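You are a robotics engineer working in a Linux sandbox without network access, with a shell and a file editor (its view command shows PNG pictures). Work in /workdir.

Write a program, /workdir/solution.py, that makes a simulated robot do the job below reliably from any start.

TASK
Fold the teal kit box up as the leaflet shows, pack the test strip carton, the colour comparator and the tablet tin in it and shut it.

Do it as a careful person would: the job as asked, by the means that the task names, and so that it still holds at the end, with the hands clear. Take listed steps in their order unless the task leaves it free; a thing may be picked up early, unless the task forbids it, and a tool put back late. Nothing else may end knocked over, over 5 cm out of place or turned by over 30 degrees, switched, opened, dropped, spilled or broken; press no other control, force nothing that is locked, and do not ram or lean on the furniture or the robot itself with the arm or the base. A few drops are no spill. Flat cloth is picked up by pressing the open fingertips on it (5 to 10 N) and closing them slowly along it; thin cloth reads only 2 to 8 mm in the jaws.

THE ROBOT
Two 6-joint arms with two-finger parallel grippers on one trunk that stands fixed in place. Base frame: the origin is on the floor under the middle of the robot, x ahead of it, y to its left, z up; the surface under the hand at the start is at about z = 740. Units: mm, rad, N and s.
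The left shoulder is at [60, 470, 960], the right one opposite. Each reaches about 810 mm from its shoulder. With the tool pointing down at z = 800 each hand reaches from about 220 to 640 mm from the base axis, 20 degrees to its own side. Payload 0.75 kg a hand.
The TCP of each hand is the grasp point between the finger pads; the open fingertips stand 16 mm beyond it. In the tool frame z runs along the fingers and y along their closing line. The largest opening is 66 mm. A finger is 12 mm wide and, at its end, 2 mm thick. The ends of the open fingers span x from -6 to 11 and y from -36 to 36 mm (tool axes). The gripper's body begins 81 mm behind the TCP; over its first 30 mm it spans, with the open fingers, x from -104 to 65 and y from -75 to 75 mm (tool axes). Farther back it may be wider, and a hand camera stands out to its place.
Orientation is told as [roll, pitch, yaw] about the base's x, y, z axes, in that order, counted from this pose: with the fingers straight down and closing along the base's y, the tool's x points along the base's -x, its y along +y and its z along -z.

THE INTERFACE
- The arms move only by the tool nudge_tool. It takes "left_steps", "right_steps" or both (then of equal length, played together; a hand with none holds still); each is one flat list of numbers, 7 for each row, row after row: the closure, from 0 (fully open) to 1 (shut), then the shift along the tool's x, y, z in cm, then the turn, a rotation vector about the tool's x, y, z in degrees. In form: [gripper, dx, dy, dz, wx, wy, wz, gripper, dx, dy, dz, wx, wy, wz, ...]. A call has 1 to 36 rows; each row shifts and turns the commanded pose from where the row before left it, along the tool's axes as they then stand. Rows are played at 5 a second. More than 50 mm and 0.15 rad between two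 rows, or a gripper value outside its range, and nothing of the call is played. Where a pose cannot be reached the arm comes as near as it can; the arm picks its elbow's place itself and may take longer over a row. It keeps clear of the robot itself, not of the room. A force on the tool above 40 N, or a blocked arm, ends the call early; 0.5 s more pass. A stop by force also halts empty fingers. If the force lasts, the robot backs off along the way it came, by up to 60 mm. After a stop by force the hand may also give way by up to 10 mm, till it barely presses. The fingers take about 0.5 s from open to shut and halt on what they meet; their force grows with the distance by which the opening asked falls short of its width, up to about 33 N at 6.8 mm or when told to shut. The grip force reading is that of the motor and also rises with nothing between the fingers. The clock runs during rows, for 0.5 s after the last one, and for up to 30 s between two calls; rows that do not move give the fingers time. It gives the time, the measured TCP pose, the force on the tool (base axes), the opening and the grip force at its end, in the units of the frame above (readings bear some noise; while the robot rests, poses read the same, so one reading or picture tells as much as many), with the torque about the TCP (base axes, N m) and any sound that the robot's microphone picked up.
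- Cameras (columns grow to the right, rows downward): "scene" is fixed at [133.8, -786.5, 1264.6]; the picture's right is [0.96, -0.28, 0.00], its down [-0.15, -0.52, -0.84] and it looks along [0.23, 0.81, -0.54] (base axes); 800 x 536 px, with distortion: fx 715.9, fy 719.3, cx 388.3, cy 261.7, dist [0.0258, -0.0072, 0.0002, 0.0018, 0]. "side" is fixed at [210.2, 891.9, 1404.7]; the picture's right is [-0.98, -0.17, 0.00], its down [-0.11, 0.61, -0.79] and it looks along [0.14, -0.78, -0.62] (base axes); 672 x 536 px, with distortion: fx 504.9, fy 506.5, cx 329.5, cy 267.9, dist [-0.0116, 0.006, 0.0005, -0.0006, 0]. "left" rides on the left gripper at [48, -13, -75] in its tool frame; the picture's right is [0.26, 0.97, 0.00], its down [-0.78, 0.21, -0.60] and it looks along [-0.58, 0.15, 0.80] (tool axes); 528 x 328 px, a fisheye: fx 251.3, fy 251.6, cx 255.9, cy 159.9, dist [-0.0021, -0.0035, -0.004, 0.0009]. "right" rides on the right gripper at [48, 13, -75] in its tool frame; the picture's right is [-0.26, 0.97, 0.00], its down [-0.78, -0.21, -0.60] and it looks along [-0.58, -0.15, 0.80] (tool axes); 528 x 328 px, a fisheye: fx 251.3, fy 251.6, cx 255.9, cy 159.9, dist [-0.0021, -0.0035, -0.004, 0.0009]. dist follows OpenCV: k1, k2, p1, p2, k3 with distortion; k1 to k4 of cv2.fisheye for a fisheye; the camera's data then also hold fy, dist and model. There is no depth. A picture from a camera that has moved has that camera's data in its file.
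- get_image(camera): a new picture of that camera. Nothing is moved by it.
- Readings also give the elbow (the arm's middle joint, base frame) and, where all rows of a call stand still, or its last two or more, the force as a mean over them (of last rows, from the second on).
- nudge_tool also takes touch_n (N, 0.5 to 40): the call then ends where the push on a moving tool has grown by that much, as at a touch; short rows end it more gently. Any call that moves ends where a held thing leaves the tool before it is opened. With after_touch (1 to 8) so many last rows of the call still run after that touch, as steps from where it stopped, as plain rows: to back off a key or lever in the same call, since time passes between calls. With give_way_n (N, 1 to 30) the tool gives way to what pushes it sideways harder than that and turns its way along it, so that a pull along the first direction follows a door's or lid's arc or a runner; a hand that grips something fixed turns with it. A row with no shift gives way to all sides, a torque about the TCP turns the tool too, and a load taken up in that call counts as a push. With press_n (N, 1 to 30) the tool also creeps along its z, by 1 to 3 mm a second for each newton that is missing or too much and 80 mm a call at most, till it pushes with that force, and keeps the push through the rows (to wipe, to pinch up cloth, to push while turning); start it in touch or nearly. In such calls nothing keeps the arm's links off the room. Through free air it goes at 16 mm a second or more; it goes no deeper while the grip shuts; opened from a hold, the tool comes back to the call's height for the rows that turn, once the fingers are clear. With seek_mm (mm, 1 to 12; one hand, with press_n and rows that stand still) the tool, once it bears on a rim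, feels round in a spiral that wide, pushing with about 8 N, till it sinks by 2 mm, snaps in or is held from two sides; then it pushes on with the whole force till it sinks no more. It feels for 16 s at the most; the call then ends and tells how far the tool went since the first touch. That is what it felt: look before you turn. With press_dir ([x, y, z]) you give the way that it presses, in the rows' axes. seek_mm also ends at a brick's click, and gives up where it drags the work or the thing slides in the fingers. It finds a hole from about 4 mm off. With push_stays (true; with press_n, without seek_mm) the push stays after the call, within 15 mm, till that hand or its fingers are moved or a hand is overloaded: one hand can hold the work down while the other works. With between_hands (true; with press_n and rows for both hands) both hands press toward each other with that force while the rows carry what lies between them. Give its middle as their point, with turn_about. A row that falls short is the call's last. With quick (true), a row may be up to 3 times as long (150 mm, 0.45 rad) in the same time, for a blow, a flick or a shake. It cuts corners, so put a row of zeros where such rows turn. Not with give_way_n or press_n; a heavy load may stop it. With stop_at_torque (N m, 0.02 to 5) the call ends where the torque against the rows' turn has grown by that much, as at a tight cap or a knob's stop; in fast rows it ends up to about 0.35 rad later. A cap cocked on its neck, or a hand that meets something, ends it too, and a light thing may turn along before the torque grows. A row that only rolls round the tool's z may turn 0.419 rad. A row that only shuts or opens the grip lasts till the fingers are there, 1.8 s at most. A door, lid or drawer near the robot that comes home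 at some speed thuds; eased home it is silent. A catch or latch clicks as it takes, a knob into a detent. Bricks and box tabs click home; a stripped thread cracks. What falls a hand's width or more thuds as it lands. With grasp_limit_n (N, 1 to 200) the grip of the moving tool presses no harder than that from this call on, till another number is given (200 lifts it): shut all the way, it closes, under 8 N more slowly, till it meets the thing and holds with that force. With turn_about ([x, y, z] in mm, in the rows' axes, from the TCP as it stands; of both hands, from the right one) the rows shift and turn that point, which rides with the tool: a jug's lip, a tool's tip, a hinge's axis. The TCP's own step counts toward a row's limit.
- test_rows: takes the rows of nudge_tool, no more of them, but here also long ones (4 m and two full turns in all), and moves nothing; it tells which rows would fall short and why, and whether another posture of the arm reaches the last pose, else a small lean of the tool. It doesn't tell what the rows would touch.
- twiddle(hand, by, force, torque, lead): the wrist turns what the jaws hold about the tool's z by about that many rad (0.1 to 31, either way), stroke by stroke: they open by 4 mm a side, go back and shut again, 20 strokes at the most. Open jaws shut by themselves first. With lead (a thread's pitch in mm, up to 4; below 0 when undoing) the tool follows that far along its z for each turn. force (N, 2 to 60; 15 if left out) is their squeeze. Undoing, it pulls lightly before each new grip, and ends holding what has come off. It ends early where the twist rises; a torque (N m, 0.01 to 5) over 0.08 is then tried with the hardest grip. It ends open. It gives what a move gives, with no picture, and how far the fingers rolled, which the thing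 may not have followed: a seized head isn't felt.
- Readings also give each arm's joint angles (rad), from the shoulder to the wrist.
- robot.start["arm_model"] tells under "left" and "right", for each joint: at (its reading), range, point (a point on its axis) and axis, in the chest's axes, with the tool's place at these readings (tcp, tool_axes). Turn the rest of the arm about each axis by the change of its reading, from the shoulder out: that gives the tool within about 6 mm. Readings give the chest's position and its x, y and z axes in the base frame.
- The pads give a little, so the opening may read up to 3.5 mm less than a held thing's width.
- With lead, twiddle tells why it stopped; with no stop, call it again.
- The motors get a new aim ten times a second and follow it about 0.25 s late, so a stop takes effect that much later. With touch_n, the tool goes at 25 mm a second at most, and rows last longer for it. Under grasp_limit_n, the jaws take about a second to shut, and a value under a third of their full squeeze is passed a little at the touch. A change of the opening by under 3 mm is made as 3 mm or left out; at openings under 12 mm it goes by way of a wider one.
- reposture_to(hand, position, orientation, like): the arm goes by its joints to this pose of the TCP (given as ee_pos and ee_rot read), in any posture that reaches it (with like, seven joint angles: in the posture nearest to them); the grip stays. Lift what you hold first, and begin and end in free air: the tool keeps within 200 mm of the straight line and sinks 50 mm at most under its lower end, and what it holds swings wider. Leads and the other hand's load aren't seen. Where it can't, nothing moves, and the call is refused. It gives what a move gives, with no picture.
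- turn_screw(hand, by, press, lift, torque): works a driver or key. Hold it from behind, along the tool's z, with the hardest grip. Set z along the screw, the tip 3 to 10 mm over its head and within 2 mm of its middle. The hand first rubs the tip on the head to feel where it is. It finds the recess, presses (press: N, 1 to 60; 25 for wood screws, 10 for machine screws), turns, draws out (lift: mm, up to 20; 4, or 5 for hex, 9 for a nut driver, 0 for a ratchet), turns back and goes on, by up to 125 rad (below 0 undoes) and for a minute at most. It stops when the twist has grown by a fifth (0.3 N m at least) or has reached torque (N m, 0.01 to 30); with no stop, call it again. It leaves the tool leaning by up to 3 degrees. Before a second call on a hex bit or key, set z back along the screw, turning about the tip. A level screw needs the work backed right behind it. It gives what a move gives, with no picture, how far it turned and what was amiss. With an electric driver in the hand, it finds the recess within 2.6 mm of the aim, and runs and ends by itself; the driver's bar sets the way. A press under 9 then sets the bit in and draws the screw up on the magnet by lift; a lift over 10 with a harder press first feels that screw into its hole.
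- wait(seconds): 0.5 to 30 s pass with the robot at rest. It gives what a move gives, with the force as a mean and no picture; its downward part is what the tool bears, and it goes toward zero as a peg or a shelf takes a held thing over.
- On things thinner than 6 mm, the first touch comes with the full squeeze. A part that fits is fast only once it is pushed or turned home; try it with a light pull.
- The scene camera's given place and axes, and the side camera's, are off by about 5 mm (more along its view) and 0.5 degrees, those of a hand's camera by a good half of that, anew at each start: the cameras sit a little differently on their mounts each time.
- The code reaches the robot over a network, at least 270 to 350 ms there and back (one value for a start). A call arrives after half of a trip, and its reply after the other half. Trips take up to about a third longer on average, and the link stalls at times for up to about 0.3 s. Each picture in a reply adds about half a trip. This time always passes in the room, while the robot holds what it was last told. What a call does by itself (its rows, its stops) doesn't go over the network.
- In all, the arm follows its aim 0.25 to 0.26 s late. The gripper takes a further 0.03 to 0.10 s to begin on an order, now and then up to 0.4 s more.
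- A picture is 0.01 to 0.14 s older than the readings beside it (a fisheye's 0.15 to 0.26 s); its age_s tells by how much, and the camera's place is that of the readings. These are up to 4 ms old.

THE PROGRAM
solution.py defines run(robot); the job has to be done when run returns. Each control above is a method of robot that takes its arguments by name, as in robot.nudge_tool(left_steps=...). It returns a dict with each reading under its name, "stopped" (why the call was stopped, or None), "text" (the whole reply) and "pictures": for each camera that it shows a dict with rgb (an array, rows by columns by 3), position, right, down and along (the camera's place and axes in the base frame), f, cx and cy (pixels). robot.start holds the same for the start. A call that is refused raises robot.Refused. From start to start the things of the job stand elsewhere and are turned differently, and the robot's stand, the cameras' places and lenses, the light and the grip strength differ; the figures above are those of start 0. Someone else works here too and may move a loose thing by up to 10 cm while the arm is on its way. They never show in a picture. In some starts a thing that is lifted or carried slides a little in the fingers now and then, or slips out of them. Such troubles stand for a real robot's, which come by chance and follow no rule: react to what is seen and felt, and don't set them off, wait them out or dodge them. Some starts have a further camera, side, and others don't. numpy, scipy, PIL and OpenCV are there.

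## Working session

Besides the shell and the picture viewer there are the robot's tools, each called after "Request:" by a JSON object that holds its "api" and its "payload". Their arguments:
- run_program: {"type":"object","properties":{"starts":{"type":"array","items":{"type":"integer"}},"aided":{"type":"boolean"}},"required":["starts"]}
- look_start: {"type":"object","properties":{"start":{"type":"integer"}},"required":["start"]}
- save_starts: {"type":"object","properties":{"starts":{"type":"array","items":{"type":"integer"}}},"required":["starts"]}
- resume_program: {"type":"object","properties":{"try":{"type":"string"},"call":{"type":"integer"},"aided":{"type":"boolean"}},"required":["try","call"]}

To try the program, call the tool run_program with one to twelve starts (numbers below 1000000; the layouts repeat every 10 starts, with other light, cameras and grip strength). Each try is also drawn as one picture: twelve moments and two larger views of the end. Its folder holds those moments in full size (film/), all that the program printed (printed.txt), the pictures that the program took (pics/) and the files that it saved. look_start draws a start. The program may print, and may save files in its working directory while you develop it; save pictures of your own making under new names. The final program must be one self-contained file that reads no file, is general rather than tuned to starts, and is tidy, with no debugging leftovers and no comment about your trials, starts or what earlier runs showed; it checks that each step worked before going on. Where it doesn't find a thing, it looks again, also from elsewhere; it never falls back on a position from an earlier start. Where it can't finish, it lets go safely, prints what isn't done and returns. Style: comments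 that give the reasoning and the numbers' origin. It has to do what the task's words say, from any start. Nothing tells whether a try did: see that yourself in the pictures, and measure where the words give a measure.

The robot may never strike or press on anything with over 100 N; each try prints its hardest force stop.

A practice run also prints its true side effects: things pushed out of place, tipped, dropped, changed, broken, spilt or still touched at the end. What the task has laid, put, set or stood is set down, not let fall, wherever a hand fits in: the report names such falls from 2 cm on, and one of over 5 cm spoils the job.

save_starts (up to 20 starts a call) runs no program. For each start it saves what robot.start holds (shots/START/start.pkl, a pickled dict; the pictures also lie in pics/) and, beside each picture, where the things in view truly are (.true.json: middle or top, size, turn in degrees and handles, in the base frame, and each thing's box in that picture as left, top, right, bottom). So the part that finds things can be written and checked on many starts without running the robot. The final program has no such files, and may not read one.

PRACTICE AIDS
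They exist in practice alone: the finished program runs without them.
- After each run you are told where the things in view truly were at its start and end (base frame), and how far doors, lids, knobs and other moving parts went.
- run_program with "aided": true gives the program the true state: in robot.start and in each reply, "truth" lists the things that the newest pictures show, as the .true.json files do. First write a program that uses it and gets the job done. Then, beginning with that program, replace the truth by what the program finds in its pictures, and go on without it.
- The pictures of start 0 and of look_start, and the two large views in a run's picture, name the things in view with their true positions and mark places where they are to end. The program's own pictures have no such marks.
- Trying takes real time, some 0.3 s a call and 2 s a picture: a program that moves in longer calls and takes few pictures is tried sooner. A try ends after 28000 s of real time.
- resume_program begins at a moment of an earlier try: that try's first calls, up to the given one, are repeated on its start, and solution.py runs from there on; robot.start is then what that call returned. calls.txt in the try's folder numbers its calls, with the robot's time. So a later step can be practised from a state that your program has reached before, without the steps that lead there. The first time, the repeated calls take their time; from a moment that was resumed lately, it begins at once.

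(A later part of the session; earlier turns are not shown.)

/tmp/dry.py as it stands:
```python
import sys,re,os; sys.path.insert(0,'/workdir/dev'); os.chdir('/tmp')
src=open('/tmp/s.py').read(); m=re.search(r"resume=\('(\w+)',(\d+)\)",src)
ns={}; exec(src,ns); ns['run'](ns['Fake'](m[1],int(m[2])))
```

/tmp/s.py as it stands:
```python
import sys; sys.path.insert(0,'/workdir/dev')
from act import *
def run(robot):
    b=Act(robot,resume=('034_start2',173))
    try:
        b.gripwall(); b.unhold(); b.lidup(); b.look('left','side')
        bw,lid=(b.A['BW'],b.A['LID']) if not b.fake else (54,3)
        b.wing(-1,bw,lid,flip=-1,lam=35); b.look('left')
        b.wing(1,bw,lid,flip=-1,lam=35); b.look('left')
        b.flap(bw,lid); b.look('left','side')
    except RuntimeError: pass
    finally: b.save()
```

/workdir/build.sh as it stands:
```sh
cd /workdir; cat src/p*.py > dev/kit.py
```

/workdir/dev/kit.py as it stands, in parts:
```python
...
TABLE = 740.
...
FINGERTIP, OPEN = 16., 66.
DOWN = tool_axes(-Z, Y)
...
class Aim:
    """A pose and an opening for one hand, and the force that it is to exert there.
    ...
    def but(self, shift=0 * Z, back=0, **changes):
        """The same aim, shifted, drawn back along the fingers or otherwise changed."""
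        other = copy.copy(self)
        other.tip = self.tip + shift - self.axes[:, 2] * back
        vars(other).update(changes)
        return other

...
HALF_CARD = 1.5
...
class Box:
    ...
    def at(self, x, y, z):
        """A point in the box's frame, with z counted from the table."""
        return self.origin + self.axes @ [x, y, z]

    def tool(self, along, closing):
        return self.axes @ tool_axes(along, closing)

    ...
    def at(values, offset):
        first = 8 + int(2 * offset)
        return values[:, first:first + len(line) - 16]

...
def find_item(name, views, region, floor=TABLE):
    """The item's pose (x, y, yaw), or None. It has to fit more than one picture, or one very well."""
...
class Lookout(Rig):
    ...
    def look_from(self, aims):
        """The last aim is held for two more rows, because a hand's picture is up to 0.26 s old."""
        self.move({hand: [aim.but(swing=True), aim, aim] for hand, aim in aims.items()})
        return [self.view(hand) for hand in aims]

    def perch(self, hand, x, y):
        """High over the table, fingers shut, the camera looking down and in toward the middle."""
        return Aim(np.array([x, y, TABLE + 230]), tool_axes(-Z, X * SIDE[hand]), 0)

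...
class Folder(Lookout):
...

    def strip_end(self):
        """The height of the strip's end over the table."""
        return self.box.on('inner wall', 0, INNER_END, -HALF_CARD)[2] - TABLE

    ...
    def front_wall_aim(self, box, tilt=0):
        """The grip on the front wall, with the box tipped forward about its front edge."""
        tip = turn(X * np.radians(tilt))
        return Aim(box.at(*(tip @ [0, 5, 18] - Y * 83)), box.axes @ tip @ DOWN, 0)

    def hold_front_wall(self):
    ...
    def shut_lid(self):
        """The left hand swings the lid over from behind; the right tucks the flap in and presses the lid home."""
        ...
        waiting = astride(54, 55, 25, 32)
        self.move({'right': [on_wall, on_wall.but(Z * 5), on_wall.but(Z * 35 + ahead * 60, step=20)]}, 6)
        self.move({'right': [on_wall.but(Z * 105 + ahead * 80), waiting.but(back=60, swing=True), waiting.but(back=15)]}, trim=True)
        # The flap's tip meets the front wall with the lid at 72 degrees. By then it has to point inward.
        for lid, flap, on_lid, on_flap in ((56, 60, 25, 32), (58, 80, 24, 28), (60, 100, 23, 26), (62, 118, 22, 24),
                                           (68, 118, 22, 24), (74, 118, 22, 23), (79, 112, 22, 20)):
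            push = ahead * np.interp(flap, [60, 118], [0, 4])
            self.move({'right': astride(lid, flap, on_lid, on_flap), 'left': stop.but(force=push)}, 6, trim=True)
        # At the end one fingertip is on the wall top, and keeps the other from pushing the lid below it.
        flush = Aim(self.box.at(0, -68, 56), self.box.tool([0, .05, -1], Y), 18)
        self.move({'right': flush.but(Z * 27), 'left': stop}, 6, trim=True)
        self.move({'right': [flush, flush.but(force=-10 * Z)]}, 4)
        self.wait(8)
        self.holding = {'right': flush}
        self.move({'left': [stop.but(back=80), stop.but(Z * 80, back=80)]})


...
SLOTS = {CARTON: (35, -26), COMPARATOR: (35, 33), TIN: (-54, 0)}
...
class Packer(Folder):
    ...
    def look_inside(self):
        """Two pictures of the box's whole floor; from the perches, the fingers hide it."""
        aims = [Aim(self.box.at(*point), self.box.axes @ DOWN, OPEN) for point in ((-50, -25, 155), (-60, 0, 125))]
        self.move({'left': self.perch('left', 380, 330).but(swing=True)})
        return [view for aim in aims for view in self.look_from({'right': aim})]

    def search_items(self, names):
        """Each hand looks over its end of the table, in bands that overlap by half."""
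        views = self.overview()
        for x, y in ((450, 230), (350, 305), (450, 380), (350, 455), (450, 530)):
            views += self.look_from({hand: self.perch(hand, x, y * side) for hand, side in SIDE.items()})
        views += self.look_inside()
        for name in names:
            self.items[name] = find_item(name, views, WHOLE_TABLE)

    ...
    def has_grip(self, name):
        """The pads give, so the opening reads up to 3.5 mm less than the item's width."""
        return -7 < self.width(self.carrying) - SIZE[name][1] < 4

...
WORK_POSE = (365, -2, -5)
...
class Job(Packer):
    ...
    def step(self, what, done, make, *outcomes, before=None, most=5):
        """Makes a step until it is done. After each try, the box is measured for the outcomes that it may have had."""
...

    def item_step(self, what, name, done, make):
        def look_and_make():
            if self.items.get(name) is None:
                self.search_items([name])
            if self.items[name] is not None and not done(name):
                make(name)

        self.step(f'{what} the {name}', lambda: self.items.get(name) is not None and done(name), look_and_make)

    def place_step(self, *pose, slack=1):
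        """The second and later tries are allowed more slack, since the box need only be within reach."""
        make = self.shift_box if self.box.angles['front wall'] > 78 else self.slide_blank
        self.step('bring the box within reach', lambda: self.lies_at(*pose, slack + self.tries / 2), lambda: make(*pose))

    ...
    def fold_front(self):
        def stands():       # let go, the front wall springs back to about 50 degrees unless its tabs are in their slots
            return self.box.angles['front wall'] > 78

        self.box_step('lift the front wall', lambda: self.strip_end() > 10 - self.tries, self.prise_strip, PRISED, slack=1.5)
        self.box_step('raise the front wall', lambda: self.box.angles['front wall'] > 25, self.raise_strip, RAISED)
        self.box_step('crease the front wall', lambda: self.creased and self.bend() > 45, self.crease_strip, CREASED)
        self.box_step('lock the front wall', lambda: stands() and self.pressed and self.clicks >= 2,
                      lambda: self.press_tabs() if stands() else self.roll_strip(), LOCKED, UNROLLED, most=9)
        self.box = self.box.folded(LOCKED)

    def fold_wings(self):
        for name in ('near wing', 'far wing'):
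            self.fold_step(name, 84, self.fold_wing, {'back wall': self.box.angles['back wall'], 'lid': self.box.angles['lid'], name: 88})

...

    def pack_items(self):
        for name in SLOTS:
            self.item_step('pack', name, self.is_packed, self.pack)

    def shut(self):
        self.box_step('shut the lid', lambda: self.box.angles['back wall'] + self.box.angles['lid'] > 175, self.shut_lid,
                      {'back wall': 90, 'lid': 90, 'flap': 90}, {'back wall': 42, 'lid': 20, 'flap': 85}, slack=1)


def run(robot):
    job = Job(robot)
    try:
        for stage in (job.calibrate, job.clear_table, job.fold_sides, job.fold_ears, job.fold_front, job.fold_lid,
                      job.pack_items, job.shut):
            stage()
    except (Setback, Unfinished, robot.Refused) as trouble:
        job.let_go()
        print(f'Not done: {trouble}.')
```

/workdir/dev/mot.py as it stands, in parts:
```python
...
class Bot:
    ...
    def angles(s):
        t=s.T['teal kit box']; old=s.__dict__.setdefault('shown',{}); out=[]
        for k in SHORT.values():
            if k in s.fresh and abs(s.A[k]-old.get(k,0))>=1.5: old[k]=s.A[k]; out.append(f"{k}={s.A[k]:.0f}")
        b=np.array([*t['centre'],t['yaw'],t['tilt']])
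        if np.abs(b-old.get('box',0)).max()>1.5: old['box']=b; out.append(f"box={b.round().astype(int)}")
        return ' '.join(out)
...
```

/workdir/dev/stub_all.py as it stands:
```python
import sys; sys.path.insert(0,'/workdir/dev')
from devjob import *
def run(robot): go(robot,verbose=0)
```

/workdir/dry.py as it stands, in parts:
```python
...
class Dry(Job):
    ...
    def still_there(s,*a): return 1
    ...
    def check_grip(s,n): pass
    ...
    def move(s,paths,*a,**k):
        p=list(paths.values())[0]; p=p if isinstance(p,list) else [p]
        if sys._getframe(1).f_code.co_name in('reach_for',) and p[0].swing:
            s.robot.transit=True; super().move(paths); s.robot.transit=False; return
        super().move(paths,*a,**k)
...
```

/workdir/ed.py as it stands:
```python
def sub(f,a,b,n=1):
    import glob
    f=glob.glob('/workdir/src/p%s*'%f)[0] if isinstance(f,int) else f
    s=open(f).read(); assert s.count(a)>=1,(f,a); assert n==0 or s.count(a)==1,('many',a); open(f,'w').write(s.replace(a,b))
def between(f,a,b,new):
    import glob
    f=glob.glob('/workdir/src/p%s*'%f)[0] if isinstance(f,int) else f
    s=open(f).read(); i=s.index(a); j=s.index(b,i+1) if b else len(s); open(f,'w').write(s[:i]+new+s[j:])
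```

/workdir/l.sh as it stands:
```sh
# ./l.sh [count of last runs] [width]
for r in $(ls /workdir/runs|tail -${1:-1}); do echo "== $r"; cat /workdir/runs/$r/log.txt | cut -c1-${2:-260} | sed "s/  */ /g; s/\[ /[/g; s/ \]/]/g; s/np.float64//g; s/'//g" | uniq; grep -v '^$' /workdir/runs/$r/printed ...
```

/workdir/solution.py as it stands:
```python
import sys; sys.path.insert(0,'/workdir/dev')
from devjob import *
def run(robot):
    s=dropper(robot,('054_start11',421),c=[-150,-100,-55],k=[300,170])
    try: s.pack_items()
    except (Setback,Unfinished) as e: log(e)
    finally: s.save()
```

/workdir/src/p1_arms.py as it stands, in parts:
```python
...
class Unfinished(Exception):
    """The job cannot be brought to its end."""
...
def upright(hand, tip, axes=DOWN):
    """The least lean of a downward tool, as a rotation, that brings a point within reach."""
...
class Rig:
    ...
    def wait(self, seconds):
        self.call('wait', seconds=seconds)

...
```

```bash
cd /workdir && ./l.sh 1 200
```

```text
== 057_start11
426 close carton -4,-2,-1
435 DROP at 30,-141,81 lies 37,-144,10 yaw -6 tilt 0
435 LET GO Setback(dropped)
443 survey 379,8,-5 err 1,0,-1 
471 search [(carton, -1,-3,0)]
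476 close carton -2,-2,0
484 DROP at 36,-95,81 lies 47,-154,10 yaw -1 tilt 180
484 LET GO Setback(dropped)
492 survey 379,8,-5 err 1,0,-1 
520 search [(carton, -3,-3,0)]
525 close carton -3,-2,0
533 DROP at 38,-63,81 lies 43,-76,66 yaw -6 tilt 179
533 LET GO Setback(dropped)
541 survey 379,8,-5 err 1,0,-1 
569 search [(carton, 29,-27,13)]
574 close carton 18,18,5
578 close carton 8,4,1
582 close carton 2,7,-2
586 close carton 3,3,2
590 LET GO Setback(the test strip carton is not between the fingers)
591 MOVED test strip carton -4,12,-40 to 410,-55,764 -8
598 survey 377,8,-5 err 0,0,0 
626 search [(carton, 3,-15,-1)]
631 close carton 4,1,9
635 close carton 0,2,8
639 LET GO Setback(the test strip carton is not between the fingers)
647 survey 377,16,-5 err 1,0,0 
could not pack the test strip carton
cpu 12 calls 647
```

```bash
cd /workdir && python3 - <<'E'
from ed import *
sub(6,'''        aims = [Aim(self.box.at(*point), self.box.axes @ DOWN, OPEN) for point in ((-50, -25, 155), (-60, 0, 125))]
        self.move({'left': self.perch('left', 380, 330).but(swing=True)})
        return [view for aim in aims for view in self.look_from({'right': aim})]
''','''        self.move({'left': self.perch('left', 380, 330).but(swing=True)})
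        views, axes = [], self.box.axes @ DOWN
        for point in (self.box.at(-50, -25, 155), self.box.at(-60, 0, 125)):
            views += self.look_from({'right': Aim(point, upright('right', point, axes) @ axes, OPEN)})
        return views
''')
sub(6,'''        views += self.look_inside()
''','''        if self.stands():
            views += self.look_inside()
''')
sub(5,'''    def strip_end(self):''','''    def stands(self):
        """Let go, the front wall springs back to about 50 degrees unless its tabs are in their slots."""
        return self.box.angles['front wall'] > 78

    def strip_end(self):''')
sub(5,'''        return Aim(box.at(*(tip @ [0, 5, 18] - Y * 83)), box.axes @ tip @ DOWN, 0)
''','''        point, axes = box.at(*(tip @ [0, 5, 18] - Y * 83)), box.axes @ tip @ DOWN
        return Aim(point, upright('right', point, axes) @ axes, 0)
''')
between(5,"        # At the end one fingertip is on the wall top",None,'''        self.press_lid()
        self.move({'left': [stop.but(back=80), stop.but(Z * 80, back=80)]})

    def press_lid(self):
        """One fingertip comes down on the wall top, and keeps the other from pushing the lid below it."""
        flush = Aim(self.box.at(0, -68, 56), self.box.tool([0, .05, -1], Y), 18)
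        if not self.holding:
            self.move({'right': flush.but(Z * 90, swing=True)})
        self.move({'right': flush.but(Z * 27), **self.holding}, 6, trim=True)
        self.move({'right': [flush, flush.but(force=-10 * Z)]}, 4)
        self.wait(8)
        self.holding = {'right': flush}
''')
sub(7,"self.box.angles['front wall'] > 78 else self.slide_blank","self.stands() else self.slide_blank")
sub(7,'''        def stands():       # let go, the front wall springs back to about 50 degrees unless its tabs are in their slots
            return self.box.angles['front wall'] > 78

''','')
sub(7,"lambda: stands() and","lambda: self.stands() and")
sub(7,"if stands() else","if self.stands() else")
sub(7,"def item_step(self, what, name, done, make):","def item_step(self, what, name, done, make, before=None):")
sub(7,"and done(name), look_and_make)","and done(name), look_and_make,\n                  before=before)")
between(7,'    def pack_items','def run(','''    def pack_items(self):
        for _ in range(3):
            for name in SLOTS:
                self.item_step('pack', name, self.is_packed, self.pack, lambda: self.place_step(*WORK_POSE, slack=3))
            # A later item, or the hand that brought it, may have shifted an earlier one.
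            views, (x, y, _) = self.look_inside(), self.box.pose
            for name in SLOTS:
                self.items[name] = find_item(name, views, (x - 120, x + 120, y - 110, y + 110), TABLE + 2 * HALF_CARD)
            if all(map(self.is_packed, SLOTS)):
                return
        raise Unfinished('could not pack the items')

    def shut(self):
        def lowered():      # the pictures tell the sum of these two angles better than either
            return self.box.angles['back wall'] + self.box.angles['lid']

        def prepare():
            if lowered() < 160:
                self.fold_wings()
            self.place_step(*WORK_POSE)

        tucked = {'near wing': 88, 'far wing': 88, 'flap': 88}
        self.step('shut the lid', lambda: lowered() > 175 and self.box.angles['flap'] > 60,
                  lambda: self.shut_lid() if lowered() < 160 else self.press_lid(),
                  *({'back wall': wall, 'lid': lid} | tucked for wall, lid in ((90, 90), (42, 20), (54, 54))), before=prepare)


''')
E
sh build.sh; python3 dry.py 0 2>&1 | tail -12; cp dev/stub_all.py solution.py
```

```text
    self.move_item(name, np.r_[self.box.at(*SLOTS[name], 0)[:2], self.box.pose[2]])
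    ~~~~~~~~~~~~~~^^^^^^^^^^^^^^^^^^^^^^^^^^^^^^^^^^^^^^^^^^^^^^^^^^^^^^^^^^^^^^^^^
  File "/workdir/dev/kit.py", line 1362, in move_item
    self.pick_up(hand, name, pose, take)
    ~~~~~~~~~~~~^^^^^^^^^^^^^^^^^^^^^^^^
  File "/workdir/dev/kit.py", line 1392, in pick_up
    if likeness(name, self.view(hand), pose, self.floor(pose)) < .3:
       ~~~~~~~~^^^^^^^^^^^^^^^^^^^^^^^^^^^^^^^^^^^^^^^^^^^^^^^
  File "/workdir/dev/kit.py", line 736, in likeness
    mask = np.zeros(view.grey.shape, np.uint8)
                    ^^^^^^^^^
AttributeError: 'NoneType' object has no attribute 'grey'
```

```bash
cd /workdir && cat dry.py
```

```text
import sys,os; sys.path.insert(0,'/workdir/dev'); sys.path.insert(0,'/workdir'); os.chdir('/tmp')
from shim import *
import util, collections
class Dry(Job):
    def view(s,c): return None
    def overview(s): s.robot.transit=True; v=super().overview(); s.robot.transit=False; return v
    def calibrate(s):
        t=s.T['teal kit box']; s.box=Box([*t['centre'][:2],np.radians(t['yaw'])]); s.table_edge=s.edge; s.overview()
        s.real={n:np.array([*s.T[n]['centre'][:2],np.radians(s.T[n]['yaw'])]) for n in SIZE}
    def survey(s,*o): s.box=s.box.folded(o[0] if o else {}); s.overview()
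    def check_unmoved(s): pass
    def still_there(s,*a): return 1
    def trim(s,*h): pass
    clicks=property(lambda s:2,lambda s,v:None)
    def shift_box(s,x,y,yaw): super().shift_box(x,y,yaw); s.box=Box([x,y,np.radians(yaw)],s.box.angles)
    def search_items(s,names):
        for y in (280,410,540): s.look_from({h:s.perch(h,400,y*sd) for h,sd in SIDE.items()})
        s.items.update({n:s.real[n] for n in names})
    def close_look(s,hand,name,pose,grip):
        kit.find_item=lambda *a,**k:pose
        s.real[name]=pose; return super().close_look(hand,name,pose,grip)
    def check_grip(s,n): pass
    def width(s,h): return 2 if sys._getframe(1).f_code.co_name=='pinch' else 8.5 if s.reading[h+'_grip_width']<1 and sys._getframe(1).f_code.co_name!='release' else s.reading[h+'_grip_width']
    def slide_blank(s,x,y,yaw): super().slide_blank(x,y,yaw); s.box=Box([x,y,np.radians(yaw)],s.box.angles)
    def move(s,paths,*a,**k):
        p=list(paths.values())[0]; p=p if isinstance(p,list) else [p]
        if sys._getframe(1).f_code.co_name in('reach_for',) and p[0].swing:
            s.robot.transit=True; super().move(paths); s.robot.transit=False; return
        super().move(paths,*a,**k)
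seen=collections.defaultdict(list)
for st in map(int,sys.argv[1:]):
    f=Fake(util.load(st)); j=Dry(f); f.job=j; j.T=util.truth(st); j.edge=240
    for stage in (j.calibrate,j.clear_table,j.fold_sides,j.fold_ears,j.fold_front,j.fold_lid,j.pack_items,j.shut): stage()
    for w in dict.fromkeys(f.warn): seen[w].append(st)
for w,l in seen.items(): print(w,l)
```

```bash
cd /workdir && python3 - <<'E'
from ed import *
sub('dry.py',"    def still_there(s,*a): return 1\n","")
sub('dry.py',"    def check_grip(s,n): pass\n","    def has_grip(s,n): return True\n    def look_inside(s):\n        kit.find_item=lambda n,*a,**k:s.real[n]; s.robot.transit=True; v=super().look_inside(); s.robot.transit=False; return v\n")
sub('dry.py',"seen=collections","kit.likeness=lambda *a:1\nseen=collections")
E
python3 dry.py 0 3 8 2>&1 | tail -22
```

```text
release:932 r table=1.78 [0, 3, 8]
prise:975 lr gap=16.71 [0, 3, 8]
prise:976 r gap=12.58 [0, 3, 8]
release:932 l table=5.27 [0, 3, 8]
fold_ear:1031 r body=4.99 [0, 3, 8]
release:932 l table=4.71 [0, 3, 8]
release:932 l table=3.39 [0, 3, 8]
reach_for:902 l card=13.86 [0, 3, 8]
pick_up:1391 l easel=-25.70 [8]
pick_up:1394 l easel=-45.44 [8]
pick_up:1396 l easel=-13.89 [8]
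move_item:1364 l easel=-6.15 [8]
```

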